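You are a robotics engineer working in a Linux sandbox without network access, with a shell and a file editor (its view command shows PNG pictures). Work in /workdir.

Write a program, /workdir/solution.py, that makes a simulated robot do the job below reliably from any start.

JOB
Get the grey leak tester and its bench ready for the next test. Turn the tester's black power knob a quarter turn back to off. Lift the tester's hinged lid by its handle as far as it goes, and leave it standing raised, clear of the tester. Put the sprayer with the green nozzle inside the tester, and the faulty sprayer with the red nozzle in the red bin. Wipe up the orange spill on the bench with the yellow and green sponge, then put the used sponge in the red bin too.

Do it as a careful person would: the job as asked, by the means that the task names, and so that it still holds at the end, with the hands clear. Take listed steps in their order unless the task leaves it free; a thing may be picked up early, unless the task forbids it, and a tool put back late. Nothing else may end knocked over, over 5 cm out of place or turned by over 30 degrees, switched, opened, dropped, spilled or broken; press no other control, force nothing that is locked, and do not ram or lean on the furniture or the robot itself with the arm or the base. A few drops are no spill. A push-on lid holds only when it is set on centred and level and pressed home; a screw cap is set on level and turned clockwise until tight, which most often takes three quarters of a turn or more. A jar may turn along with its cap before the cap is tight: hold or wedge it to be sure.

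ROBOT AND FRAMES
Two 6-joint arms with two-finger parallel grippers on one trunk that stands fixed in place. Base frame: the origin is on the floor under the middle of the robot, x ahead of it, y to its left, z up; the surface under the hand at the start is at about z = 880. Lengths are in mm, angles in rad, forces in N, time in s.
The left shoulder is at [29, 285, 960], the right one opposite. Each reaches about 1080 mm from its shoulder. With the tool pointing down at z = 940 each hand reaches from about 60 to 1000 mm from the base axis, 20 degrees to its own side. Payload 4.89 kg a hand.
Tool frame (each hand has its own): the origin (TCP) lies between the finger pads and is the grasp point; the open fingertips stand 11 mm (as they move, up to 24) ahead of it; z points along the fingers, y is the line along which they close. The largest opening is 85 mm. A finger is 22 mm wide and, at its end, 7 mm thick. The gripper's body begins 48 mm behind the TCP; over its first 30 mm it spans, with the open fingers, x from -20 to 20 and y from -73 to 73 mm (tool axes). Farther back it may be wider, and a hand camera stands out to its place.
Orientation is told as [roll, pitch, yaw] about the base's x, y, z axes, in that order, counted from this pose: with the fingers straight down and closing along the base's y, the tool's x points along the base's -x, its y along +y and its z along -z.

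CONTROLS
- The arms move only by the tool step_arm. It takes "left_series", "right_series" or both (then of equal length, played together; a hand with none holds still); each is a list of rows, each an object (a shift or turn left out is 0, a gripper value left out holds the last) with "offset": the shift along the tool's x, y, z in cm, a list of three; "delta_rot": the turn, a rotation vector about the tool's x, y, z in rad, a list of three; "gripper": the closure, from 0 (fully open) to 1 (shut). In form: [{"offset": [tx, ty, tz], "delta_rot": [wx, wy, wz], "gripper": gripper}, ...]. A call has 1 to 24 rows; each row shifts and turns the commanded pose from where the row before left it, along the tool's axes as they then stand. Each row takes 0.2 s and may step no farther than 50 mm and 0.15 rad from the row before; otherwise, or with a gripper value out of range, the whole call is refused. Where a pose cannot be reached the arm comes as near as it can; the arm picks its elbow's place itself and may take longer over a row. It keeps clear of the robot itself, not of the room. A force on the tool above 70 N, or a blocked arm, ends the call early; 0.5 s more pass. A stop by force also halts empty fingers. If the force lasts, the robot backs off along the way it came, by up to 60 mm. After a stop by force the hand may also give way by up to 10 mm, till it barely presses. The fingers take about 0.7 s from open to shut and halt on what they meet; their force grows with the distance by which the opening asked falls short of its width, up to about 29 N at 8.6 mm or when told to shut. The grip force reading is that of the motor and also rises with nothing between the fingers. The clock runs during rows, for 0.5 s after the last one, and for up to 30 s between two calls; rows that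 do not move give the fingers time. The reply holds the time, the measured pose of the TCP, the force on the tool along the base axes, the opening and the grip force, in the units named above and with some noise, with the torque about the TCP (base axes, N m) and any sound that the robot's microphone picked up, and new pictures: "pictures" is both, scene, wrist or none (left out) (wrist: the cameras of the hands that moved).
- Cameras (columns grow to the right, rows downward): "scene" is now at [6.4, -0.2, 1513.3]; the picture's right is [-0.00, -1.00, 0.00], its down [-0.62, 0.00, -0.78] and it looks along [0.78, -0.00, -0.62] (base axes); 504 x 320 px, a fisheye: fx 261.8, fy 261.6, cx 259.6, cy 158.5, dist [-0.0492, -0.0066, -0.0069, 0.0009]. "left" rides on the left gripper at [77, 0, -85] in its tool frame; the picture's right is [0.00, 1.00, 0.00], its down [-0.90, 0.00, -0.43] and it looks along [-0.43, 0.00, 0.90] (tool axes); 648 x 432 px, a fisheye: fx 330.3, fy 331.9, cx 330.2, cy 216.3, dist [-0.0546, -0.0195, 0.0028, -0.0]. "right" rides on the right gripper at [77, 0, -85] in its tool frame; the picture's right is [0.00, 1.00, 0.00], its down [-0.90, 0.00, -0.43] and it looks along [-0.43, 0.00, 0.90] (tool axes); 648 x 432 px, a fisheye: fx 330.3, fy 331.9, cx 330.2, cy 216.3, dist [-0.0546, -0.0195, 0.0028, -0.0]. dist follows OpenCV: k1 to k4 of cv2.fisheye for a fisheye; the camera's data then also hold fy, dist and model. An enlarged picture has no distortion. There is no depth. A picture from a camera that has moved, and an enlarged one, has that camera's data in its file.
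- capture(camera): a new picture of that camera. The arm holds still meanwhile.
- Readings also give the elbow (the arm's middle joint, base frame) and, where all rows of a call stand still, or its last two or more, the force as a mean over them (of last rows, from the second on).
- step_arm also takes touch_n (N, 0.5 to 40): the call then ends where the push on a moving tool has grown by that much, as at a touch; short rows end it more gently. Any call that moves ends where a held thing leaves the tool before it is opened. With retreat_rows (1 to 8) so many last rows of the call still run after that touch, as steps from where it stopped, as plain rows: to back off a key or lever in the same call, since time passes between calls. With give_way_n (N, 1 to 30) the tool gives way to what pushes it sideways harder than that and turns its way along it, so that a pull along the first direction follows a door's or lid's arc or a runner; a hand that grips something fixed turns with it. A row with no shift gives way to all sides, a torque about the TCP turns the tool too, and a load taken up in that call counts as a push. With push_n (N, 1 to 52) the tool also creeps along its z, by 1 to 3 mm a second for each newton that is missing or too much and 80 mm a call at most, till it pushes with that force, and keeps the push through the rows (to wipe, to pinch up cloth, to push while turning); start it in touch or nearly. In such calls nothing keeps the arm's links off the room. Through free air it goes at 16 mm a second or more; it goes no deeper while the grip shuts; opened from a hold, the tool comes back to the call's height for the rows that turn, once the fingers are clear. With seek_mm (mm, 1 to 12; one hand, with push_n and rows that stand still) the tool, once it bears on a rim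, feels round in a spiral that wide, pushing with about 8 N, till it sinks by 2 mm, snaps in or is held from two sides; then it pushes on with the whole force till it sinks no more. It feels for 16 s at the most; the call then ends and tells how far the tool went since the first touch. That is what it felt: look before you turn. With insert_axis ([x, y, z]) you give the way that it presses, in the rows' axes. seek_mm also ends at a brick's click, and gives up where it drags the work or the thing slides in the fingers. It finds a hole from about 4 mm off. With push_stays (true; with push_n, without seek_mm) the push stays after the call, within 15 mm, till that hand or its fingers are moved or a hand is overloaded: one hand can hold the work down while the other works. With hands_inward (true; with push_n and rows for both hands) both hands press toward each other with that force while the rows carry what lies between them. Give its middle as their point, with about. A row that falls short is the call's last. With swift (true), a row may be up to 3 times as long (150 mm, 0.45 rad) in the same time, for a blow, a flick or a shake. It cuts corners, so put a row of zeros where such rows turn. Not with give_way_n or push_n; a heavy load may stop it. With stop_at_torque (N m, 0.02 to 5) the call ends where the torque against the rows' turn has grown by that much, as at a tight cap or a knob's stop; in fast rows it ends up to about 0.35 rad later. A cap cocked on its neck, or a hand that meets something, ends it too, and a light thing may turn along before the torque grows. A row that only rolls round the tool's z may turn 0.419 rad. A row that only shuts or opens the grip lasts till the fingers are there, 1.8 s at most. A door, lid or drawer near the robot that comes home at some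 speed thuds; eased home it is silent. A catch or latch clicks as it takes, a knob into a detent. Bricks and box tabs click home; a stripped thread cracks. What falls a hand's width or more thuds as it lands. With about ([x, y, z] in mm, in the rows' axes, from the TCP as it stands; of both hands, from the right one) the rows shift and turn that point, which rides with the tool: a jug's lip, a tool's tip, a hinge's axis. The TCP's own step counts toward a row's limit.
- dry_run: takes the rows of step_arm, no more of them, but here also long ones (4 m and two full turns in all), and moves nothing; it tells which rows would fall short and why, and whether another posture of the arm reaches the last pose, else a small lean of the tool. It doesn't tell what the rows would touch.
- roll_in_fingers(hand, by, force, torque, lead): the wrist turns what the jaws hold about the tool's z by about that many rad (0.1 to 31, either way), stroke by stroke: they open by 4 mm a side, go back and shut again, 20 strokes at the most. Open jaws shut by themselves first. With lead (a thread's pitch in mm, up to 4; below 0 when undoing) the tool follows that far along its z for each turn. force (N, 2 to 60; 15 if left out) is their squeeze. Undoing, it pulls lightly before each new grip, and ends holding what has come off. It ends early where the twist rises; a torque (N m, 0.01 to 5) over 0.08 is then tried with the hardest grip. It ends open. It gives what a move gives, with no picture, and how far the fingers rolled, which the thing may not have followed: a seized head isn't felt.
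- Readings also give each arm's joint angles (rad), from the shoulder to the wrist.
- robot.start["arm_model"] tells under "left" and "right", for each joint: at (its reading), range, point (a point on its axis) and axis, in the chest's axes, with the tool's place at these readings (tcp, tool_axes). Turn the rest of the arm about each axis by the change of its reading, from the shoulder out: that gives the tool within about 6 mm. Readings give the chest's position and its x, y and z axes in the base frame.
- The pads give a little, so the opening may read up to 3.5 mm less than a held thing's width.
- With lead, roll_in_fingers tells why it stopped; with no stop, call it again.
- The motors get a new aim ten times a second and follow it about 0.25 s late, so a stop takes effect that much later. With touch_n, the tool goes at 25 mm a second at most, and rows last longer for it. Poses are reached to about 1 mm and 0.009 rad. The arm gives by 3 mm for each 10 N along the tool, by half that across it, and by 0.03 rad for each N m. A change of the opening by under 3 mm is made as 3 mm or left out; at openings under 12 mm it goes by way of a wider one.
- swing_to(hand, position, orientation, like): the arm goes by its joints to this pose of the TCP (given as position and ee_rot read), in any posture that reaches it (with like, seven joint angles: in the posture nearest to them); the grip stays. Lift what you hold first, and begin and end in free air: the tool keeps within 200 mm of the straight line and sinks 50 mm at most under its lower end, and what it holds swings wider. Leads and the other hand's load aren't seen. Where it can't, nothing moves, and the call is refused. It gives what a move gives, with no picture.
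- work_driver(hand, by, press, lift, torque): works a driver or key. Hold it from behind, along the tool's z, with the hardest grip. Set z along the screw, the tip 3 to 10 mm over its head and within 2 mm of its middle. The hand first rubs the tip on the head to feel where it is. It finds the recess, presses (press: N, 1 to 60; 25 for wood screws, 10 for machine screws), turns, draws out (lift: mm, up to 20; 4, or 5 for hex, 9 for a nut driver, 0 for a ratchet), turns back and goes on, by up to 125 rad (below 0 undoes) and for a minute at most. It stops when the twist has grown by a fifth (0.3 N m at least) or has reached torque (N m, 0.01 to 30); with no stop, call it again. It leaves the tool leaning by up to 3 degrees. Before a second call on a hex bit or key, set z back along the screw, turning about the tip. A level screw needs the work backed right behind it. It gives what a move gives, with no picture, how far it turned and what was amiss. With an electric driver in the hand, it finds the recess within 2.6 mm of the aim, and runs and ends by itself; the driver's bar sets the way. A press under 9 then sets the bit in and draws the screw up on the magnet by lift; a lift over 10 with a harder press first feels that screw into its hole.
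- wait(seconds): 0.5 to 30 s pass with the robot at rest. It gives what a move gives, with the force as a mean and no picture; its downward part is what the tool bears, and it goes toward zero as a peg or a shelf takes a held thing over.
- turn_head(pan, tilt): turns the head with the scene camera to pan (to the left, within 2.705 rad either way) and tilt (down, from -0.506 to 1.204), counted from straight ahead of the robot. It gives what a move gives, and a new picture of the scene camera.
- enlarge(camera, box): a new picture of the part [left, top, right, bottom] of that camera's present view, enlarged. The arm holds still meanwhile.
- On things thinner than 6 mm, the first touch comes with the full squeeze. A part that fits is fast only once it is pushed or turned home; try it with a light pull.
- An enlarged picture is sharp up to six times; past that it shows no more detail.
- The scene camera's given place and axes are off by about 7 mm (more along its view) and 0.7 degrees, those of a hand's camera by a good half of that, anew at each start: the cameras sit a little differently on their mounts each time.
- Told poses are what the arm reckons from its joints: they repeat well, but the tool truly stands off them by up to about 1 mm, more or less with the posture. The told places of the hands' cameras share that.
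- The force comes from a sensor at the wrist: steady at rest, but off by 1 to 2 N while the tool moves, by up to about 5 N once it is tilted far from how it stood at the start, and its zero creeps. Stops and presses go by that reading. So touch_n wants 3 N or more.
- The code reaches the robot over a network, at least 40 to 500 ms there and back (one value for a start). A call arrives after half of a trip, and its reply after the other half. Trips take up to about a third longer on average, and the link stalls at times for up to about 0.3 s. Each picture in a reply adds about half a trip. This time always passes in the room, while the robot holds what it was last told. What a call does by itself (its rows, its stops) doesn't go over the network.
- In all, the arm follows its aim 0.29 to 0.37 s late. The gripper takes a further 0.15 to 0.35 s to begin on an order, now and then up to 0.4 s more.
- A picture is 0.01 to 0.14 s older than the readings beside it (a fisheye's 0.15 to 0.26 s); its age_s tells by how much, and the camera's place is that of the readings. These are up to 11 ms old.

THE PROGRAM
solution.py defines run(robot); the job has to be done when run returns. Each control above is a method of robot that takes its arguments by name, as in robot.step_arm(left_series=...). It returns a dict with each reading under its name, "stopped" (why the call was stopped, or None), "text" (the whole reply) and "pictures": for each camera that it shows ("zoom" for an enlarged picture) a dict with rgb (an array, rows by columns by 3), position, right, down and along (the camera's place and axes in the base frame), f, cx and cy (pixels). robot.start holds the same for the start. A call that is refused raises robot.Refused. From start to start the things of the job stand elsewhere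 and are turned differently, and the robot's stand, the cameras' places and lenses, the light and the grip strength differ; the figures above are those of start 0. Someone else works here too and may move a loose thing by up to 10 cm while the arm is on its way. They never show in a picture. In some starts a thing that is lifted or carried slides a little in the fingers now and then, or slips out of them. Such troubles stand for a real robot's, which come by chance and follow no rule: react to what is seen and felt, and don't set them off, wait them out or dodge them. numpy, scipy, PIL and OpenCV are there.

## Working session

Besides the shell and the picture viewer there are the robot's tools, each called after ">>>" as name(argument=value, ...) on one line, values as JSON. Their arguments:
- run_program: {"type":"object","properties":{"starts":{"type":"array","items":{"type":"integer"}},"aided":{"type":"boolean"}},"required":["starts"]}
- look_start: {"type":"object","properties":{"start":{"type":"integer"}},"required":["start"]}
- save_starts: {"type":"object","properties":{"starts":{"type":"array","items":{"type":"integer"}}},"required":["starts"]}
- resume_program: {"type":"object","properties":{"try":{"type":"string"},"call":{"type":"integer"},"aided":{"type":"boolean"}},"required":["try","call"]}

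Start 0 reads:
time: 0.0
left_position: [317.3, 223.4, 1434.0]
left_ee_rot: [0.0, 0.0, 0.0]
left_wrist_force: [0.0, 0.0, 0.0]
left_ft_torque: [0.0, 0.0, 0.0]
left_grip_width: 85.2
left_finger_force: 0.0
left_joint angles: [0.225, -0.148, 0.0, 0.866, 0.716, 1.571, 0.225]
left_elbow: [-3.3, 427.0, 1380.1]
right_position: [382.7, -67.8, 1433.9]
right_ee_rot: [0.0, -0.002, -0.002]
right_wrist_force: [0.0, 0.0, 0.0]
right_ft_torque: [0.0, 0.0, 0.0]
right_grip_width: 85.2
right_finger_force: 0.1
right_joint angles: [0.546, 0.271, 0.0, 0.403, 0.675, 1.573, 0.548]
right_elbow: [154.0, -354.8, 1369.1]
chest position: [-0.2, -0.1, 959.9]
chest axes: [[1.0, 0.0, 0.0], [0.0, 1.0, 0.0], [0.0, 0.0, 1.0]]
head pan, tilt: [-0.002, 0.674]
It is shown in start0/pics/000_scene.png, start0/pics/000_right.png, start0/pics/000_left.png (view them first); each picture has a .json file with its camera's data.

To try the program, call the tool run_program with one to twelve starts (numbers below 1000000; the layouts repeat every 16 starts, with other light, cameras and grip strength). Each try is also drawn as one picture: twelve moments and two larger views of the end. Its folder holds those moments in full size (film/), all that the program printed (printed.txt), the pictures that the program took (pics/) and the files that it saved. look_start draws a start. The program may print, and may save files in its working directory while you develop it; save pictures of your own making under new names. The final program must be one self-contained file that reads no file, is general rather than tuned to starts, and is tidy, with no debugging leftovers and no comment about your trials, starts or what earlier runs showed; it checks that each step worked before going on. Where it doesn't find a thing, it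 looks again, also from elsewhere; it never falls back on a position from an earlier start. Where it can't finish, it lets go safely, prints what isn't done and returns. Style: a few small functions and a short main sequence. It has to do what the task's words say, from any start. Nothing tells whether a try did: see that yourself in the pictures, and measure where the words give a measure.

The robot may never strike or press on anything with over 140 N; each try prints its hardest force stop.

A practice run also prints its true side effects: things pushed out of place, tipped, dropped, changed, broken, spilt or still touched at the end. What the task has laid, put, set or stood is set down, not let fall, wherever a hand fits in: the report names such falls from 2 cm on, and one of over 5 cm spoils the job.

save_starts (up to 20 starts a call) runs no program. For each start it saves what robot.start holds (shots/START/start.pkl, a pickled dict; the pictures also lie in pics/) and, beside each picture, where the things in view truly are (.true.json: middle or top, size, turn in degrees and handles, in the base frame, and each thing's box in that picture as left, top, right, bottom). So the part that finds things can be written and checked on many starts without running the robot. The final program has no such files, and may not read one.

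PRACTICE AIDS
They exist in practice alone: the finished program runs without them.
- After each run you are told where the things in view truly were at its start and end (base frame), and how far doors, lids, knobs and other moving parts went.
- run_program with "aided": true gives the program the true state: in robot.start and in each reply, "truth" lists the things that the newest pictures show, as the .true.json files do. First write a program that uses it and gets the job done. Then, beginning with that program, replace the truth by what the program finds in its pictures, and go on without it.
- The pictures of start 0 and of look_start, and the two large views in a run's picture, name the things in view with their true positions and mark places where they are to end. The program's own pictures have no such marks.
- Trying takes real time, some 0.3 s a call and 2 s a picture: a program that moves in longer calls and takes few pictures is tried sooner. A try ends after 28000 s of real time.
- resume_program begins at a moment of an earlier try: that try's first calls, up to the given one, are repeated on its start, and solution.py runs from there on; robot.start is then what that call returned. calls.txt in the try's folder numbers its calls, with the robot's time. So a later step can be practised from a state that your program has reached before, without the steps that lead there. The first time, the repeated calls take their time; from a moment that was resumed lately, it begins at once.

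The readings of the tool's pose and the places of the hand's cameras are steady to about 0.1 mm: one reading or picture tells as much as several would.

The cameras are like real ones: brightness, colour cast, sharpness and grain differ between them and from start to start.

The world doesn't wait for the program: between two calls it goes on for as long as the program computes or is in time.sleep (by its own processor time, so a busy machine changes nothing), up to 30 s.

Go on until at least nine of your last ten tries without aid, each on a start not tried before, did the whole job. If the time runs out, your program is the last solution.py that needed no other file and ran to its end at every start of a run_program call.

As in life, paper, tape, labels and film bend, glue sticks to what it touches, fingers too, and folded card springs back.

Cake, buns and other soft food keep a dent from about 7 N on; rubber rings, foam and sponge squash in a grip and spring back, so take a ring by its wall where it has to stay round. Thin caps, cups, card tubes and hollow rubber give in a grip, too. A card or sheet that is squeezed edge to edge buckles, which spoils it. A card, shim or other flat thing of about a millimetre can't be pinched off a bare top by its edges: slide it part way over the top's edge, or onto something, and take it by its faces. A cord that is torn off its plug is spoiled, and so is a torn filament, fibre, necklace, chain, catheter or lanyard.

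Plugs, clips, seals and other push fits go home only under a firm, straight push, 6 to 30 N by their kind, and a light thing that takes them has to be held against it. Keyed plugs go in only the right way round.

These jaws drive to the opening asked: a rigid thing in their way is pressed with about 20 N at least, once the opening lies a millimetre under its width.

```bash
cd /workdir; ls -laR . | head -50; cat start0/pics/*.json; nproc; free -g; python3 -V; pip list 2>/dev/null | head -50
```

```text
.:
total 16
drwxr-xr-x  4 agent agent 4096 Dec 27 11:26 .
drwxr-xr-x 22 root  root  4096 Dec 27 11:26 ..
drwxr-xr-x  2 agent agent 4096 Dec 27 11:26 pics
drwxr-xr-x  3 agent agent 4096 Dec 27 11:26 start0

./pics:
total 8
drwxr-xr-x 2 agent agent 4096 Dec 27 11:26 .
drwxr-xr-x 4 agent agent 4096 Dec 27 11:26 ..

./start0:
total 12
drwxr-xr-x 3 agent agent 4096 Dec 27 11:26 .
drwxr-xr-x 4 agent agent 4096 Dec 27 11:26 ..
drwxr-xr-x 2 agent agent 4096 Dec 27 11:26 pics

./start0/pics:
total 1124
drwxr-xr-x 2 agent agent   4096 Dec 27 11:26 .
drwxr-xr-x 3 agent agent   4096 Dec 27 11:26 ..
-rw-r--r-- 1 agent agent    266 Jan  1  1970 000_left.json
-rw-r--r-- 1 agent agent 422515 Jan  1  1970 000_left.png
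-rw-r--r-- 1 agent agent    268 Jan  1  1970 000_right.json
-rw-r--r-- 1 agent agent 426766 Jan  1  1970 000_right.png
-rw-r--r-- 1 agent agent    269 Jan  1  1970 000_scene.json
-rw-r--r-- 1 agent agent 272193 Jan  1  1970 000_scene.png
{"position": [239.9, 223.4, 1518.2], "right": [-0.0011, 1.0, 0.0005], "down": [0.903, 0.0007, 0.4296], "along": [0.4296, 0.0009, -0.903], "f": 330.3, "cx": 330.2, "cy": 216.3, "fy": 331.9, "dist": [-0.0546, -0.0195, 0.0028, -0.0], "model": "fisheye", "age_s": 0.246}{"position": [305.9, -67.0, 1518.6], "right": [0.0006, 1.0, 0.0004], "down": [0.9019, -0.0007, 0.4319], "along": [0.4319, 0.0001, -0.9019], "f": 330.3, "cx": 330.2, "cy": 216.3, "fy": 331.9, "dist": [-0.0546, -0.0195, 0.0028, -0.0], "model": "fisheye", "age_s": 0.172}{"position": [6.4, -0.2, 1513.3], "right": [-0.0024, -1.0, 0.0], "down": [-0.6234, 0.0015, -0.7819], "along": [0.7819, -0.0018, -0.6234], "f": 261.8, "cx": 259.6, "cy": 158.5, "fy": 261.6, "dist": [-0.0492, -0.0066, -0.0069, 0.0009], "model": "fisheye", "age_s": 0.244}2
               total        used        free      shared  buff/cache   available
Mem:               3           0           3           0           0           3
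Swap:              0           0           0
Python 3.13.15
```

View /workdir/start0/pics/000_scene.png

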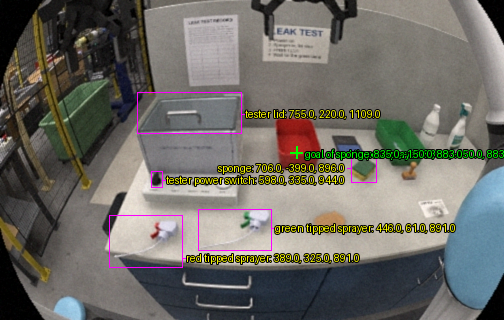

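View /workdir/start0/pics/000_right.png

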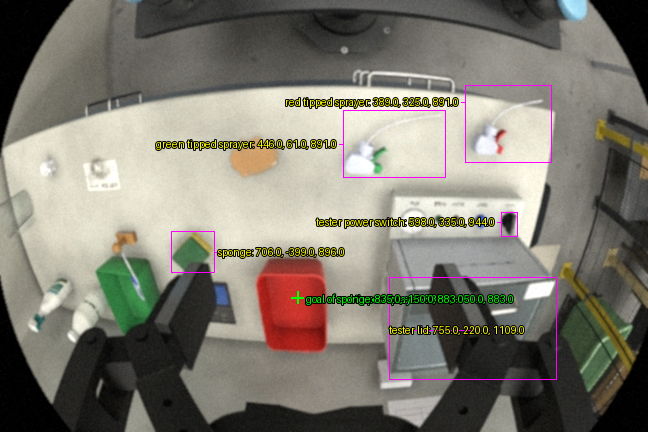

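View /workdir/start0/pics/000_left.png

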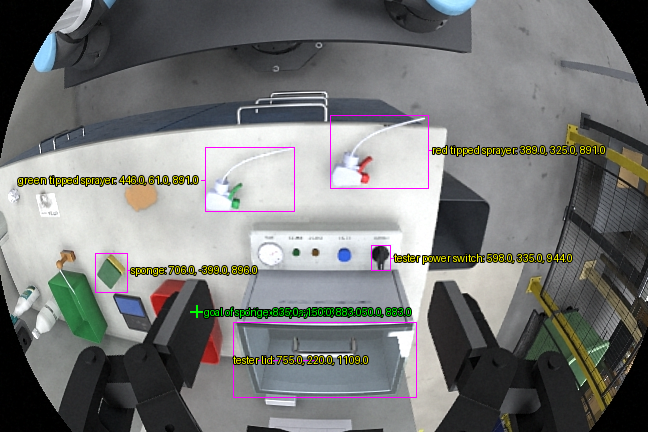

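>>> save_starts(starts=[0,1,2,3,4,5,6,7,8,9,10,11,12,13,14,15])

```text
shots/0: start.pkl, pics/000_scene.true.json, pics/000_right.true.json, pics/000_left.true.json
shots/1: start.pkl, pics/000_scene.true.json, pics/000_right.true.json, pics/000_left.true.json
shots/2: start.pkl, pics/000_scene.true.json, pics/000_right.true.json, pics/000_left.true.json
shots/3: start.pkl, pics/000_scene.true.json, pics/000_right.true.json, pics/000_left.true.json
shots/4: start.pkl, pics/000_scene.true.json, pics/000_right.true.json, pics/000_left.true.json
shots/5: start.pkl, pics/000_scene.true.json, pics/000_right.true.json, pics/000_left.true.json
shots/6: start.pkl, pics/000_scene.true.json, pics/000_right.true.json, pics/000_left.true.json
shots/7: start.pkl, pics/000_scene.true.json, pics/000_right.true.json, pics/000_left.true.json
shots/8: start.pkl, pics/000_scene.true.json, pics/000_right.true.json, pics/000_left.true.json
shots/9: start.pkl, pics/000_scene.true.json, pics/000_right.true.json, pics/000_left.true.json
shots/10: start.pkl, pics/000_scene.true.json, pics/000_right.true.json, pics/000_left.true.json
shots/11: start.pkl, pics/000_scene.true.json, pics/000_right.true.json, pics/000_left.true.json
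shots/12: start.pkl, pics/000_scene.true.json, pics/000_right.true.json, pics/000_left.true.json
shots/13: start.pkl, pics/000_scene.true.json, pics/000_right.true.json, pics/000_left.true.json
shots/14: start.pkl, pics/000_scene.true.json, pics/000_right.true.json, pics/000_left.true.json
shots/15: start.pkl, pics/000_scene.true.json, pics/000_right.true.json, pics/000_left.true.json
```

```bash
cd /workdir; ls -R shots | head -40; cat shots/0/pics/*.true.json; python3 -c "
import cv2, scipy, numpy, PIL
print(cv2.__version__, scipy.__version__, numpy.__version__, PIL.__version__)
"; python3 -c "import matplotlib; print(matplotlib.__version__)"
```

```text
shots:
0
1
10
11
12
13
14
15
2
3
4
5
6
7
8
9

shots/0:
pics
start.pkl

shots/0/pics:
000_left.json
000_left.png
000_left.true.json
000_right.json
000_right.png
000_right.true.json
000_scene.json
000_scene.png
000_scene.true.json

shots/1:
pics
start.pkl

shots/1/pics:
000_left.json
000_left.png
{"time_s": 0.0, "things": [{"name": "tester power switch", "centre": [598.0, 335.0, 944.0], "handles": [[598.0, 335.0, 951.0]], "moves": "turns", "axis": [0.0, 0.0, -1.0], "pivot": [598.0, 335.0, 931.0], "now": 90.0, "shut_open": [0.0, 90.0], "box": [371, 245, 390, 270]}, {"name": "tester lid", "centre": [755.0, 220.0, 1109.0], "handles": [[665.0, 220.0, 1149.0]], "moves": "turns", "axis": [0.0, 1.0, 0.0], "pivot": [875.0, 220.0, 1114.0], "now": -0.0, "shut_open": [0.0, 100.0], "box": [233, 322, 416, 397]}, {"name": "green tipped sprayer", "centre": [446.0, 61.0, 891.0], "size": [188.0, 29.0, 140.0], "yaw": -95.0, "tilt": 87, "foot_top_z": [864.0, 918.0], "box": [205, 147, 294, 211]}, {"name": "red tipped sprayer", "centre": [389.0, 325.0, 891.0], "size": [188.0, 29.0, 140.0], "yaw": -90.0, "tilt": 87, "foot_top_z": [864.0, 918.0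], "box": [330, 115, 428, 188]}, {"name": "red reject bin", "top": [835.0, -150.0, 883.0], "size": [131.0, 226.0], "yaw": -90.0}, {"name": "sponge", "centre": [706.0, -399.0, 896.0], "corners": [[758.0, -414.0, 883.0], [700.0, -345.0, 897.0], [654.0, -384.0, 883.0], [712.0, -453.0, 883.0]], "top_z": 912.0, "box": [95, 253, 127, 292]}]}{"time_s": 0.0, "things": [{"name": "tester power switch", "centre": [598.0, 335.0, 944.0], "handles": [[598.0, 335.0, 951.0]], "moves": "turns", "axis": [0.0, 0.0, -1.0], "pivot": [598.0, 335.0, 931.0], "now": 90.0, "shut_open": [0.0, 90.0], "box": [501, 212, 517, 236]}, {"name": "tester lid", "centre": [755.0, 220.0, 1109.0], "handles": [[665.0, 220.0, 1149.0]], "moves": "turns", "axis": [0.0, 1.0, 0.0], "pivot": [875.0, 220.0, 1114.0], "now": -0.0, "shut_open": [0.0, 100.0], "box": [389, 277, 556, 379]}, {"name": "green tipped sprayer", "centre": [446.0, 61.0, 891.0], "size": [188.0, 29.0, 140.0], "yaw": -95.0, "tilt": 87, "foot_top_z": [864.0, 918.0], "box": [343, 110, 445, 177]}, {"name": "red tipped sprayer", "centre": [389.0, 325.0, 891.0], "size": [188.0, 29.0, 140.0], "yaw": -90.0, "tilt": 87, "foot_top_z": [864.0, 918.0], "box": [465, 85, 551, 162]}, {"name": "red reject bin", "top": [835.0, -150.0, 883.0], "size": [131.0, 226.0], "yaw": -90.0}, {"name": "sponge", "centre": [706.0, -399.0, 896.0], "corners": [[758.0, -414.0, 883.0], [700.0, -345.0, 897.0], [654.0, -384.0, 883.0], [712.0, -453.0, 883.0]], "top_z": 912.0, "box": [171, 231, 214, 272]}]}{"time_s": 0.0, "things": [{"name": "tester power switch", "centre": [598.0, 335.0, 944.0], "handles": [[598.0, 335.0, 951.0]], "moves": "turns", "axis": [0.0, 0.0, -1.0], "pivot": [598.0, 335.0, 931.0], "now": 90.0, "shut_open": [0.0, 90.0], "box": [151, 171, 162, 187]}, {"name": "tester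 lid", "centre": [755.0, 220.0, 1109.0], "handles": [[665.0, 220.0, 1149.0]], "moves": "turns", "axis": [0.0, 1.0, 0.0], "pivot": [875.0, 220.0, 1114.0], "now": -0.0, "shut_open": [0.0, 100.0], "box": [137, 92, 241, 133]}, {"name": "green tipped sprayer", "centre": [446.0, 61.0, 891.0], "size": [188.0, 29.0, 140.0], "yaw": -95.0, "tilt": 87, "foot_top_z": [864.0, 918.0], "box": [198, 209, 271, 250]}, {"name": "red tipped sprayer", "centre": [389.0, 325.0, 891.0], "size": [188.0, 29.0, 140.0], "yaw": -90.0, "tilt": 87, "foot_top_z": [864.0, 918.0], "box": [109, 215, 182, 267]}, {"name": "red reject bin", "top": [835.0, -150.0, 883.0], "size": [131.0, 226.0], "yaw": -90.0}, {"name": "sponge", "centre": [706.0, -399.0, 896.0], "corners": [[758.0, -414.0, 883.0], [700.0, -345.0, 897.0], [654.0, -384.0, 883.0], [712.0, -453.0, 883.0]], "top_z": 912.0, "box": [351, 157, 376, 182]}]}4.12.0 1.16.1 2.3.5 12.3.0Traceback (most recent call last):
  File "<string>", line 1, in <module>
    import matplotlib; print(matplotlib.__version__)
    ^^^^^^^^^^^^^^^^^
ModuleNotFoundError: No module named 'matplotlib'
```

```bash
cd /workdir; cat > show_truth.py <<'E'
import json,sys,pickle
import numpy as np
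for s in sys.argv[1:]:
    th={}
    for c in ['left','right','scene']:
        for t in json.load(open(f'shots/{s}/pics/000_{c}.true.json'))['things']:
            th[t['name']]=t
    d=pickle.load(open(f'shots/{s}/start.pkl','rb'))
    print('start',s, 'L',d['left_position'],'R',d['right_position'], d['head pan, tilt'] if 'head pan, tilt' in d else '', d['chest position'])
    for n,t in th.items():
        print('   ',n,{k:v for k,v in t.items() if k not in('name','box','moves','shut_open')})
E
python3 show_truth.py $(seq 0 15); python3 - <<'E'
import pickle
d=pickle.load(open('/workdir/shots/0/start.pkl','rb'))
for k,v in d.items():
    if k=='pictures':
        for c,p in v.items(): print(c,{a:(b if a!='rgb' else b.shape) for a,b in p.items()})
    else: print(repr(k),repr(v))
E
```

```text
start 0 L [317.3, 223.4, 1434.0] R [382.7, -67.8, 1433.9] [-0.002, 0.674] [-0.2, -0.1, 959.9]
    tester power switch {'centre': [598.0, 335.0, 944.0], 'handles': [[598.0, 335.0, 951.0]], 'axis': [0.0, 0.0, -1.0], 'pivot': [598.0, 335.0, 931.0], 'now': 90.0}
    tester lid {'centre': [755.0, 220.0, 1109.0], 'handles': [[665.0, 220.0, 1149.0]], 'axis': [0.0, 1.0, 0.0], 'pivot': [875.0, 220.0, 1114.0], 'now': -0.0}
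    green tipped sprayer {'centre': [446.0, 61.0, 891.0], 'size': [188.0, 29.0, 140.0], 'yaw': -95.0, 'tilt': 87, 'foot_top_z': [864.0, 918.0]}
    red tipped sprayer {'centre': [389.0, 325.0, 891.0], 'size': [188.0, 29.0, 140.0], 'yaw': -90.0, 'tilt': 87, 'foot_top_z': [864.0, 918.0]}
    red reject bin {'top': [835.0, -150.0, 883.0], 'size': [131.0, 226.0], 'yaw': -90.0}
    sponge {'centre': [706.0, -399.0, 896.0], 'corners': [[758.0, -414.0, 883.0], [700.0, -345.0, 897.0], [654.0, -384.0, 883.0], [712.0, -453.0, 883.0]], 'top_z': 912.0}
start 1 L [313.0, 230.4, 1434.0] R [384.4, -53.4, 1433.7] [-0.056, 0.353] [0.0, -0.2, 960.1]
    tester power switch {'centre': [648.0, 385.0, 944.0], 'handles': [[648.0, 385.0, 951.0]], 'axis': [0.0, 0.0, -1.0], 'pivot': [648.0, 385.0, 931.0], 'now': 90.0}
    tester lid {'centre': [805.0, 270.0, 1109.0], 'handles': [[715.0, 270.0, 1149.0]], 'axis': [0.0, 1.0, 0.0], 'pivot': [925.0, 270.0, 1114.0], 'now': -0.0}
    green tipped sprayer {'centre': [496.0, 111.0, 891.0], 'size': [188.0, 29.0, 140.0], 'yaw': -95.0, 'tilt': 87, 'foot_top_z': [864.0, 918.0]}
    red tipped sprayer {'centre': [439.0, 375.0, 891.0], 'size': [188.0, 29.0, 140.0], 'yaw': -90.0, 'tilt': 87, 'foot_top_z': [864.0, 918.0]}
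    red reject bin {'top': [885.0, -100.0, 883.0], 'size': [131.0, 226.0], 'yaw': -90.0}
    sponge {'centre': [465.0, -360.0, 896.0], 'corners': [[514.0, -337.0, 909.0], [463.0, -306.0, 883.0], [416.0, -383.0, 883.0], [468.0, -414.0, 897.0]], 'top_z': 912.0}
start 2 L [321.8, 217.3, 1434.2] R [383.2, -60.6, 1433.8] [-0.061, 0.984] [-0.2, 0.1, 959.9]
    tester power switch {'centre': [498.0, 385.0, 944.0], 'handles': [[498.0, 385.0, 951.0]], 'axis': [0.0, 0.0, -1.0], 'pivot': [498.0, 385.0, 931.0], 'now': 90.0}
    tester lid {'centre': [655.0, 270.0, 1109.0], 'handles': [[565.0, 270.0, 1149.0]], 'axis': [0.0, 1.0, 0.0], 'pivot': [775.0, 270.0, 1114.0], 'now': -0.0}
    green tipped sprayer {'centre': [346.0, 111.0, 891.0], 'size': [188.0, 29.0, 140.0], 'yaw': -95.0, 'tilt': 87, 'foot_top_z': [864.0, 918.0]}
    tester chamber {'top': [658.0, 270.0, 932.0], 'size': [280.0, 200.0], 'yaw': -90.0}
    red tipped sprayer {'centre': [289.0, 375.0, 891.0], 'size': [188.0, 29.0, 140.0], 'yaw': -90.0, 'tilt': 87, 'foot_top_z': [864.0, 918.0]}
    red reject bin {'top': [735.0, -100.0, 883.0], 'size': [131.0, 226.0], 'yaw': -90.0}
    sponge {'centre': [504.0, -344.0, 896.0], 'corners': [[553.0, -367.0, 909.0], [544.0, -308.0, 883.0], [455.0, -321.0, 883.0], [464.0, -381.0, 883.0]], 'top_z': 912.0}
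start 3 L [341.2, 185.3, 1433.9] R [380.4, -77.3, 1434.0] [0.49, 0.473] [-0.0, -0.1, 960.1]
    tester power switch {'centre': [698.0, 335.0, 944.0], 'handles': [[698.0, 335.0, 951.0]], 'axis': [0.0, 0.0, -1.0], 'pivot': [698.0, 335.0, 931.0], 'now': 90.0}
    tester lid {'centre': [855.0, 220.0, 1109.0], 'handles': [[765.0, 220.0, 1149.0]], 'axis': [0.0, 1.0, 0.0], 'pivot': [975.0, 220.0, 1114.0], 'now': -0.0}
    green tipped sprayer {'centre': [546.0, 61.0, 891.0], 'size': [188.0, 29.0, 140.0], 'yaw': -95.0, 'tilt': 87, 'foot_top_z': [864.0, 918.0]}
    red tipped sprayer {'centre': [489.0, 325.0, 891.0], 'size': [188.0, 29.0, 140.0], 'yaw': -90.0, 'tilt': 87, 'foot_top_z': [864.0, 918.0]}
    red reject bin {'top': [935.0, -150.0, 883.0], 'size': [131.0, 226.0], 'yaw': -90.0}
    sponge {'centre': [720.0, -178.0, 896.0], 'corners': [[764.0, -209.0, 909.0], [765.0, -149.0, 883.0], [676.0, -147.0, 883.0], [675.0, -207.0, 897.0]], 'top_z': 912.0}
start 4 L [327.2, 208.4, 1434.0] R [378.7, -82.7, 1433.8] [0.051, 0.59] [0.1, 0.2, 960.2]
    tester power switch {'centre': [648.0, 335.0, 944.0], 'handles': [[648.0, 335.0, 951.0]], 'axis': [0.0, 0.0, -1.0], 'pivot': [648.0, 335.0, 931.0], 'now': 90.0}
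    tester lid {'centre': [805.0, 220.0, 1109.0], 'handles': [[715.0, 220.0, 1149.0]], 'axis': [0.0, 1.0, 0.0], 'pivot': [925.0, 220.0, 1114.0], 'now': -0.0}
    green tipped sprayer {'centre': [496.0, 61.0, 891.0], 'size': [188.0, 29.0, 140.0], 'yaw': -95.0, 'tilt': 87, 'foot_top_z': [864.0, 918.0]}
    red tipped sprayer {'centre': [439.0, 325.0, 891.0], 'size': [188.0, 29.0, 140.0], 'yaw': -90.0, 'tilt': 87, 'foot_top_z': [864.0, 918.0]}
    red reject bin {'top': [885.0, -150.0, 883.0], 'size': [131.0, 226.0], 'yaw': -90.0}
    sponge {'centre': [611.0, -496.0, 896.0], 'corners': [[665.0, -496.0, 883.0], [590.0, -446.0, 883.0], [557.0, -496.0, 897.0], [631.0, -546.0, 909.0]], 'top_z': 912.0}
start 5 L [314.2, 227.6, 1434.1] R [383.9, -57.3, 1433.5] [-0.012, 0.876] [-0.1, -0.0, 960.0]
    tester power switch {'centre': [598.0, 385.0, 944.0], 'handles': [[598.0, 385.0, 951.0]], 'axis': [0.0, 0.0, -1.0], 'pivot': [598.0, 385.0, 931.0], 'now': 90.0}
    tester lid {'centre': [755.0, 270.0, 1109.0], 'handles': [[665.0, 270.0, 1149.0]], 'axis': [0.0, 1.0, 0.0], 'pivot': [875.0, 270.0, 1114.0], 'now': -0.0}
    green tipped sprayer {'centre': [446.0, 111.0, 891.0], 'size': [188.0, 29.0, 140.0], 'yaw': -95.0, 'tilt': 87, 'foot_top_z': [864.0, 918.0]}
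    red tipped sprayer {'centre': [389.0, 375.0, 891.0], 'size': [188.0, 29.0, 140.0], 'yaw': -90.0, 'tilt': 87, 'foot_top_z': [864.0, 918.0]}
    red reject bin {'top': [835.0, -100.0, 883.0], 'size': [131.0, 226.0], 'yaw': -90.0}
    sponge {'centre': [654.0, -51.0, 896.0], 'corners': [[687.0, -8.0, 883.0], [627.0, -5.0, 897.0], [621.0, -94.0, 909.0], [681.0, -98.0, 883.0]], 'top_z': 912.0}
start 6 L [342.9, 181.4, 1434.0] R [381.7, -69.4, 1433.2] [0.161, 0.663] [-0.0, 0.0, 960.0]
    tester power switch {'centre': [598.0, 335.0, 944.0], 'handles': [[598.0, 335.0, 951.0]], 'axis': [0.0, 0.0, -1.0], 'pivot': [598.0, 335.0, 931.0], 'now': 90.0}
    tester lid {'centre': [755.0, 220.0, 1109.0], 'handles': [[665.0, 220.0, 1149.0]], 'axis': [0.0, 1.0, 0.0], 'pivot': [875.0, 220.0, 1114.0], 'now': -0.0}
    green tipped sprayer {'centre': [446.0, 61.0, 891.0], 'size': [188.0, 29.0, 140.0], 'yaw': -95.0, 'tilt': 87, 'foot_top_z': [864.0, 918.0]}
    red tipped sprayer {'centre': [389.0, 325.0, 891.0], 'size': [188.0, 29.0, 140.0], 'yaw': -90.0, 'tilt': 87, 'foot_top_z': [864.0, 918.0]}
    red reject bin {'top': [835.0, -150.0, 883.0], 'size': [131.0, 226.0], 'yaw': -90.0}
    sponge {'centre': [505.0, -357.0, 896.0], 'corners': [[555.0, -338.0, 909.0], [507.0, -303.0, 883.0], [454.0, -376.0, 883.0], [503.0, -411.0, 883.0]], 'top_z': 912.0}
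start 7 L [332.9, 198.7, 1434.4] R [364.8, -133.1, 1433.7] [0.185, 0.442] [-0.0, -0.1, 960.1]
    tester power switch {'centre': [648.0, 335.0, 944.0], 'handles': [[648.0, 335.0, 951.0]], 'axis': [0.0, 0.0, -1.0], 'pivot': [648.0, 335.0, 931.0], 'now': 90.0}
    tester lid {'centre': [805.0, 220.0, 1109.0], 'handles': [[715.0, 220.0, 1149.0]], 'axis': [0.0, 1.0, 0.0], 'pivot': [925.0, 220.0, 1114.0], 'now': -0.0}
    green tipped sprayer {'centre': [496.0, 61.0, 891.0], 'size': [188.0, 29.0, 140.0], 'yaw': -95.0, 'tilt': 87, 'foot_top_z': [864.0, 918.0]}
    red tipped sprayer {'centre': [439.0, 325.0, 891.0], 'size': [188.0, 29.0, 140.0], 'yaw': -90.0, 'tilt': 87, 'foot_top_z': [864.0, 918.0]}
    red reject bin {'top': [885.0, -150.0, 883.0], 'size': [131.0, 226.0], 'yaw': -90.0}
    sponge {'centre': [592.0, -443.0, 896.0], 'corners': [[635.0, -411.0, 883.0], [578.0, -391.0, 897.0], [549.0, -476.0, 909.0], [605.0, -495.0, 883.0]], 'top_z': 912.0}
start 8 L [344.6, 177.7, 1434.2] R [376.6, -93.9, 1434.0] [-0.138, 0.525] [-0.2, -0.2, 960.1]
    tester power switch {'centre': [698.0, 335.0, 944.0], 'handles': [[698.0, 335.0, 951.0]], 'axis': [0.0, 0.0, -1.0], 'pivot': [698.0, 335.0, 931.0], 'now': 90.0}
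    tester lid {'centre': [855.0, 220.0, 1109.0], 'handles': [[765.0, 220.0, 1149.0]], 'axis': [0.0, 1.0, 0.0], 'pivot': [975.0, 220.0, 1114.0], 'now': -0.0}
    green tipped sprayer {'centre': [546.0, 61.0, 891.0], 'size': [188.0, 29.0, 140.0], 'yaw': -95.0, 'tilt': 87, 'foot_top_z': [864.0, 918.0]}
    red tipped sprayer {'centre': [489.0, 325.0, 891.0], 'size': [188.0, 29.0, 140.0], 'yaw': -90.0, 'tilt': 87, 'foot_top_z': [864.0, 918.0]}
    red reject bin {'top': [935.0, -150.0, 883.0], 'size': [131.0, 226.0], 'yaw': -90.0}
    sponge {'centre': [532.0, -420.0, 896.0], 'corners': [[584.0, -407.0, 883.0], [500.0, -377.0, 897.0], [480.0, -433.0, 883.0], [564.0, -463.0, 883.0]], 'top_z': 912.0}
start 9 L [325.9, 211.4, 1433.3] R [364.5, -132.1, 1458.6] [0.206, 0.595] [-0.1, 0.0, 959.8]
    tester power switch {'centre': [698.0, 335.0, 944.0], 'handles': [[698.0, 335.0, 951.0]], 'axis': [0.0, 0.0, -1.0], 'pivot': [698.0, 335.0, 931.0], 'now': 90.0}
    tester lid {'centre': [855.0, 220.0, 1109.0], 'handles': [[765.0, 220.0, 1149.0]], 'axis': [0.0, 1.0, 0.0], 'pivot': [975.0, 220.0, 1114.0], 'now': -0.0}
    green tipped sprayer {'centre': [546.0, 61.0, 891.0], 'size': [188.0, 29.0, 140.0], 'yaw': -95.0, 'tilt': 87, 'foot_top_z': [864.0, 918.0]}
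    red tipped sprayer {'centre': [489.0, 325.0, 891.0], 'size': [188.0, 29.0, 140.0], 'yaw': -90.0, 'tilt': 87, 'foot_top_z': [864.0, 918.0]}
    red reject bin {'top': [935.0, -150.0, 883.0], 'size': [131.0, 226.0], 'yaw': -90.0}
    sponge {'centre': [675.0, -314.0, 896.0], 'corners': [[725.0, -334.0, 897.0], [712.0, -275.0, 883.0], [625.0, -294.0, 883.0], [638.0, -353.0, 883.0]], 'top_z': 912.0}
start 10 L [316.6, 224.1, 1434.2] R [383.4, -62.0, 1433.8] [0.195, 0.515] [0.0, -0.0, 959.9]
    tester power switch {'centre': [598.0, 335.0, 944.0], 'handles': [[598.0, 335.0, 951.0]], 'axis': [0.0, 0.0, -1.0], 'pivot': [598.0, 335.0, 931.0], 'now': 90.0}
    tester lid {'centre': [755.0, 220.0, 1109.0], 'handles': [[665.0, 220.0, 1149.0]], 'axis': [0.0, 1.0, 0.0], 'pivot': [875.0, 220.0, 1114.0], 'now': -0.0}
    green tipped sprayer {'centre': [446.0, 61.0, 891.0], 'size': [188.0, 29.0, 140.0], 'yaw': -95.0, 'tilt': 87, 'foot_top_z': [864.0, 918.0]}
    red tipped sprayer {'centre': [389.0, 325.0, 891.0], 'size': [188.0, 29.0, 140.0], 'yaw': -90.0, 'tilt': 87, 'foot_top_z': [864.0, 918.0]}
    red reject bin {'top': [835.0, -150.0, 883.0], 'size': [131.0, 226.0], 'yaw': -90.0}
    sponge {'centre': [555.0, -348.0, 896.0], 'corners': [[601.0, -321.0, 883.0], [512.0, -316.0, 897.0], [509.0, -376.0, 883.0], [598.0, -380.0, 883.0]], 'top_z': 912.0}
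start 11 L [338.8, 189.8, 1434.4] R [376.3, -90.2, 1433.4] [-0.161, 0.763] [0.1, 0.0, 959.9]
    tester power switch {'centre': [698.0, 385.0, 944.0], 'handles': [[698.0, 385.0, 951.0]], 'axis': [0.0, 0.0, -1.0], 'pivot': [698.0, 385.0, 931.0], 'now': 90.0}
    tester lid {'centre': [855.0, 270.0, 1109.0], 'handles': [[765.0, 270.0, 1149.0]], 'axis': [0.0, 1.0, 0.0], 'pivot': [975.0, 270.0, 1114.0], 'now': -0.0}
    green tipped sprayer {'centre': [546.0, 111.0, 891.0], 'size': [188.0, 29.0, 140.0], 'yaw': -95.0, 'tilt': 87, 'foot_top_z': [864.0, 918.0]}
    red tipped sprayer {'centre': [489.0, 375.0, 891.0], 'size': [188.0, 29.0, 140.0], 'yaw': -90.0, 'tilt': 87, 'foot_top_z': [864.0, 918.0]}
    red reject bin {'top': [935.0, -100.0, 883.0], 'size': [131.0, 226.0], 'yaw': -90.0}
    sponge {'centre': [676.0, -265.0, 896.0], 'corners': [[723.0, -291.0, 883.0], [718.0, -232.0, 897.0], [629.0, -239.0, 909.0], [634.0, -299.0, 897.0]], 'top_z': 912.0}
start 12 L [335.4, 195.0, 1434.0] R [360.7, -143.1, 1433.0] [0.01, 0.871] [-0.1, -0.1, 959.9]
    tester power switch {'centre': [648.0, 285.0, 944.0], 'handles': [[648.0, 285.0, 951.0]], 'axis': [0.0, 0.0, -1.0], 'pivot': [648.0, 285.0, 931.0], 'now': 90.0}
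    tester lid {'centre': [805.0, 170.0, 1109.0], 'handles': [[715.0, 170.0, 1149.0]], 'axis': [0.0, 1.0, 0.0], 'pivot': [925.0, 170.0, 1114.0], 'now': -0.0}
    green tipped sprayer {'centre': [496.0, 11.0, 891.0], 'size': [188.0, 29.0, 140.0], 'yaw': -95.0, 'tilt': 87, 'foot_top_z': [864.0, 918.0]}
    red tipped sprayer {'centre': [439.0, 275.0, 891.0], 'size': [188.0, 29.0, 140.0], 'yaw': -90.0, 'tilt': 87, 'foot_top_z': [864.0, 918.0]}
    red reject bin {'top': [885.0, -200.0, 883.0], 'size': [131.0, 226.0], 'yaw': -90.0}
    sponge {'centre': [765.0, -441.0, 896.0], 'corners': [[819.0, -445.0, 883.0], [789.0, -393.0, 897.0], [711.0, -437.0, 909.0], [740.0, -489.0, 883.0]], 'top_z': 912.0}
start 13 L [295.5, 251.4, 1463.3] R [373.9, -104.2, 1433.6] [-0.005, 0.656] [-0.0, -0.1, 960.1]
    tester power switch {'centre': [598.0, 385.0, 944.0], 'handles': [[598.0, 385.0, 951.0]], 'axis': [0.0, 0.0, -1.0], 'pivot': [598.0, 385.0, 931.0], 'now': 90.0}
    tester lid {'centre': [755.0, 270.0, 1109.0], 'handles': [[665.0, 270.0, 1149.0]], 'axis': [0.0, 1.0, 0.0], 'pivot': [875.0, 270.0, 1114.0], 'now': -0.0}
    green tipped sprayer {'centre': [446.0, 111.0, 891.0], 'size': [188.0, 29.0, 140.0], 'yaw': -95.0, 'tilt': 87, 'foot_top_z': [864.0, 918.0]}
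    red tipped sprayer {'centre': [389.0, 375.0, 891.0], 'size': [188.0, 29.0, 140.0], 'yaw': -90.0, 'tilt': 87, 'foot_top_z': [864.0, 918.0]}
    red reject bin {'top': [835.0, -100.0, 883.0], 'size': [131.0, 226.0], 'yaw': -90.0}
    sponge {'centre': [686.0, -322.0, 896.0], 'corners': [[740.0, -317.0, 897.0], [661.0, -275.0, 909.0], [632.0, -327.0, 883.0], [711.0, -370.0, 883.0]], 'top_z': 912.0}
start 14 L [345.1, 177.5, 1433.8] R [363.5, -135.9, 1434.1] [-0.229, 0.735] [-0.0, 0.1, 960.1]
    tester power switch {'centre': [598.0, 285.0, 944.0], 'handles': [[598.0, 285.0, 951.0]], 'axis': [0.0, 0.0, -1.0], 'pivot': [598.0, 285.0, 931.0], 'now': 90.0}
    tester lid {'centre': [755.0, 170.0, 1109.0], 'handles': [[665.0, 170.0, 1149.0]], 'axis': [0.0, 1.0, 0.0], 'pivot': [875.0, 170.0, 1114.0], 'now': -0.0}
    green tipped sprayer {'centre': [446.0, 11.0, 891.0], 'size': [188.0, 29.0, 140.0], 'yaw': -95.0, 'tilt': 87, 'foot_top_z': [864.0, 918.0]}
    red tipped sprayer {'centre': [389.0, 275.0, 891.0], 'size': [188.0, 29.0, 140.0], 'yaw': -90.0, 'tilt': 87, 'foot_top_z': [864.0, 918.0]}
    red reject bin {'top': [835.0, -200.0, 883.0], 'size': [131.0, 226.0], 'yaw': -90.0}
    sponge {'centre': [642.0, -489.0, 896.0], 'corners': [[693.0, -508.0, 883.0], [679.0, -449.0, 883.0], [592.0, -470.0, 897.0], [605.0, -529.0, 883.0]], 'top_z': 912.0}
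start 15 L [310.4, 233.2, 1433.7] R [368.8, -121.6, 1433.5] [0.129, 0.672] [-0.2, -0.0, 960.1]
    tester power switch {'centre': [648.0, 335.0, 944.0], 'handles': [[648.0, 335.0, 951.0]], 'axis': [0.0, 0.0, -1.0], 'pivot': [648.0, 335.0, 931.0], 'now': 90.0}
    tester lid {'centre': [805.0, 220.0, 1109.0], 'handles': [[715.0, 220.0, 1149.0]], 'axis': [0.0, 1.0, 0.0], 'pivot': [925.0, 220.0, 1114.0], 'now': -0.0}
    green tipped sprayer {'centre': [496.0, 61.0, 891.0], 'size': [188.0, 29.0, 140.0], 'yaw': -95.0, 'tilt': 87, 'foot_top_z': [864.0, 918.0]}
    red tipped sprayer {'centre': [439.0, 325.0, 891.0], 'size': [188.0, 29.0, 140.0], 'yaw': -90.0, 'tilt': 87, 'foot_top_z': [864.0, 918.0]}
    red reject bin {'top': [885.0, -150.0, 883.0], 'size': [131.0, 226.0], 'yaw': -90.0}
    sponge {'centre': [675.0, -207.0, 896.0], 'corners': [[724.0, -185.0, 883.0], [635.0, -171.0, 883.0], [626.0, -230.0, 883.0], [715.0, -244.0, 909.0]], 'top_z': 912.0}
'stopped' None
'text' 'time: 0.0\nleft_position: [317.3, 223.4, 1434.0]\nleft_ee_rot: [0.0, 0.0, 0.0]\nleft_wrist_force: [0.0, 0.0, 0.0]\nleft_ft_torque: [0.0, 0.0, 0.0]\nleft_grip_width: 85.2\nleft_finger_force: 0.0\nleft_joint angles: [0.225, -0.148, 0.0, 0.866, 0.716, 1.571, 0.225]\nleft_elbow: [-3.3, 427.0, 1380.1]\nright_position: [382.7, -67.8, 1433.9]\nright_ee_rot: [0.0, -0.002, -0.002]\nright_wrist_force: [0.0, 0.0, 0.0]\nright_ft_torque: [0.0, 0.0, 0.0]\nright_grip_width: 85.2\nright_finger_force: 0.1\nright_joint angles: [0.546, 0.271, 0.0, 0.403, 0.675, 1.573, 0.548]\nright_elbow: [154.0, -354.8, 1369.1]\nchest position: [-0.2, -0.1, 959.9]\nchest axes: [[1.0, 0.0, 0.0], [0.0, 1.0, 0.0], [0.0, 0.0, 1.0]]\nhead pan, tilt: [-0.002, 0.674]'
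'time' 0.0
'left_position' [317.3, 223.4, 1434.0]
'left_ee_rot' [0.0, 0.0, 0.0]
'left_wrist_force' [0.0, 0.0, 0.0]
'left_ft_torque' [0.0, 0.0, 0.0]
'left_grip_width' 85.2
'left_finger_force' 0.0
'left_joint angles' [0.225, -0.148, 0.0, 0.866, 0.716, 1.571, 0.225]
'left_elbow' [-3.3, 427.0, 1380.1]
'right_position' [382.7, -67.8, 1433.9]
'right_ee_rot' [0.0, -0.002, -0.002]
'right_wrist_force' [0.0, 0.0, 0.0]
'right_ft_torque' [0.0, 0.0, 0.0]
'right_grip_width' 85.2
'right_finger_force' 0.1
'right_joint angles' [0.546, 0.271, 0.0, 0.403, 0.675, 1.573, 0.548]
'right_elbow' [154.0, -354.8, 1369.1]
'chest position' [-0.2, -0.1, 959.9]
'chest axes' [[1.0, 0.0, 0.0], [0.0, 1.0, 0.0], [0.0, 0.0, 1.0]]
'head pan, tilt' [-0.002, 0.674]
scene {'position': array([ 6.4000e+00, -2.0000e-01,  1.5133e+03]), 'right': array([-0.0024, -1.    ,  0.    ]), 'down': array([-0.6234,  0.0015, -0.7819]), 'along': array([ 0.7819, -0.0018, -0.6234]), 'f': 261.8, 'cx': 259.6, 'cy': 158.5, 'fy': 261.6, 'dist': array([-0.0492, -0.0066, -0.0069,  0.0009]), 'model': 'fisheye', 'age_s': 0.244, 'rgb': (320, 504, 3)}
right {'position': array([ 305.9,  -67. , 1518.6]), 'right': array([6.e-04, 1.e+00, 4.e-04]), 'down': array([ 9.019e-01, -7.000e-04,  4.319e-01]), 'along': array([ 4.319e-01,  1.000e-04, -9.019e-01]), 'f': 330.3, 'cx': 330.2, 'cy': 216.3, 'fy': 331.9, 'dist': array([-0.0546, -0.0195,  0.0028, -0.    ]), 'model': 'fisheye', 'age_s': 0.172, 'rgb': (432, 648, 3)}
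left {'position': array([ 239.9,  223.4, 1518.2]), 'right': array([-1.1e-03,  1.0e+00,  5.0e-04]), 'down': array([9.030e-01, 7.000e-04, 4.296e-01]), 'along': array([ 4.296e-01,  9.000e-04, -9.030e-01]), 'f': 330.3, 'cx': 330.2, 'cy': 216.3, 'fy': 331.9, 'dist': array([-0.0546, -0.0195,  0.0028, -0.    ]), 'model': 'fisheye', 'age_s': 0.246, 'rgb': (432, 648, 3)}
'arm_model' {'left': {'at': [0.22515, -0.14818, 0.0, 0.86499, 0.71628, 1.57045, 0.22515], 'range': [[-2.96706, 2.96706], [-1.65806, 1.95477], [0.0, 0.0], [0.03491, 2.86234], [-1.15192, 4.76475], [-2.96706, 2.96706], [-3.05433, 3.05433]], 'point': [[60.0, 420.0, 0.0], [29.2, 285.5, 0.0], [29.2, 285.5, 0.0], [-2.7, 427.2, 420.3], [248.3, 369.7, 715.9], [219.9, 245.9, 715.9], [317.4, 223.5, 615.8]], 'axis': [[0.0, 0.0, -1.0], [0.2233, 0.9747, 0.0], [0.0, 0.0, 0.0], [0.2233, 0.9747, 0.0], [-0.2233, -0.9747, 0.0], [0.9747, -0.2233, -0.0005], [0.0006, 0.0003, 1.0]], 'slides': [False, False, False, False, False, False, False], 'tcp': [317.3, 223.5, 473.8], 'tool_axes': [[-1.0, 0.0, 0.0006], [0.0, 1.0, -0.0003], [-0.0006, -0.0003, -1.0]]}, 'right': {'at': [0.54611, 0.27122, 0.0, 0.4023, 0.67544, 1.57254, 0.54786], 'range': [[-2.96706, 2.96706], [-1.65806, 1.95477], [0.0, 0.0], [0.03491, 2.86234], [-1.15192, 4.76475], [-2.96706, 2.96706], [-3.05433, 3.05433]], 'point': [[60.0, -420.0, 0.0], [-11.7, -302.1, 0.0], [-11.7, -302.1, 0.0], [153.7, -354.9, 409.5], [362.7, -227.9, 715.8], [296.7, -119.3, 715.8], [382.4, -67.5, 616.0]], 'axis': [[0.0, 0.0, 1.0], [-0.5193, 0.8546, 0.0], [0.0, 0.0, 0.0], [-0.5193, 0.8546, 0.0], [0.5193, -0.8546, 0.0], [-0.8546, -0.5193, -0.0018], [0.0024, -0.0006, -1.0]], 'slides': [False, False, False, False, False, False, False], 'tcp': [382.8, -67.6, 474.0], 'tool_axes': [[-1.0, 0.0017, -0.0024],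 [0.0017, 1.0, -0.0006], [0.0024, -0.0006, -1.0]]}}
```

```bash
cd /workdir; mkdir -p v; python3 - <<'E'
import pickle, numpy as np, cv2
from PIL import Image
for cam in ['scene','left','right']:
  ims=[]
  for s in range(16):
    d=pickle.load(open(f'shots/{s}/start.pkl','rb'))
    im=d['pictures'][cam]['rgb'].copy()
    im=cv2.resize(im,(504,320 if cam=='scene' else 336))
    cv2.putText(im,str(s),(5,25),0,0.8,(255,255,0),2)
    ims.append(im)
  Image.fromarray(np.vstack([np.hstack(ims[i*4:i*4+4]) for i in range(4)])).save(f'v/all_{cam}.png')
E
```

```text
(no output)
```

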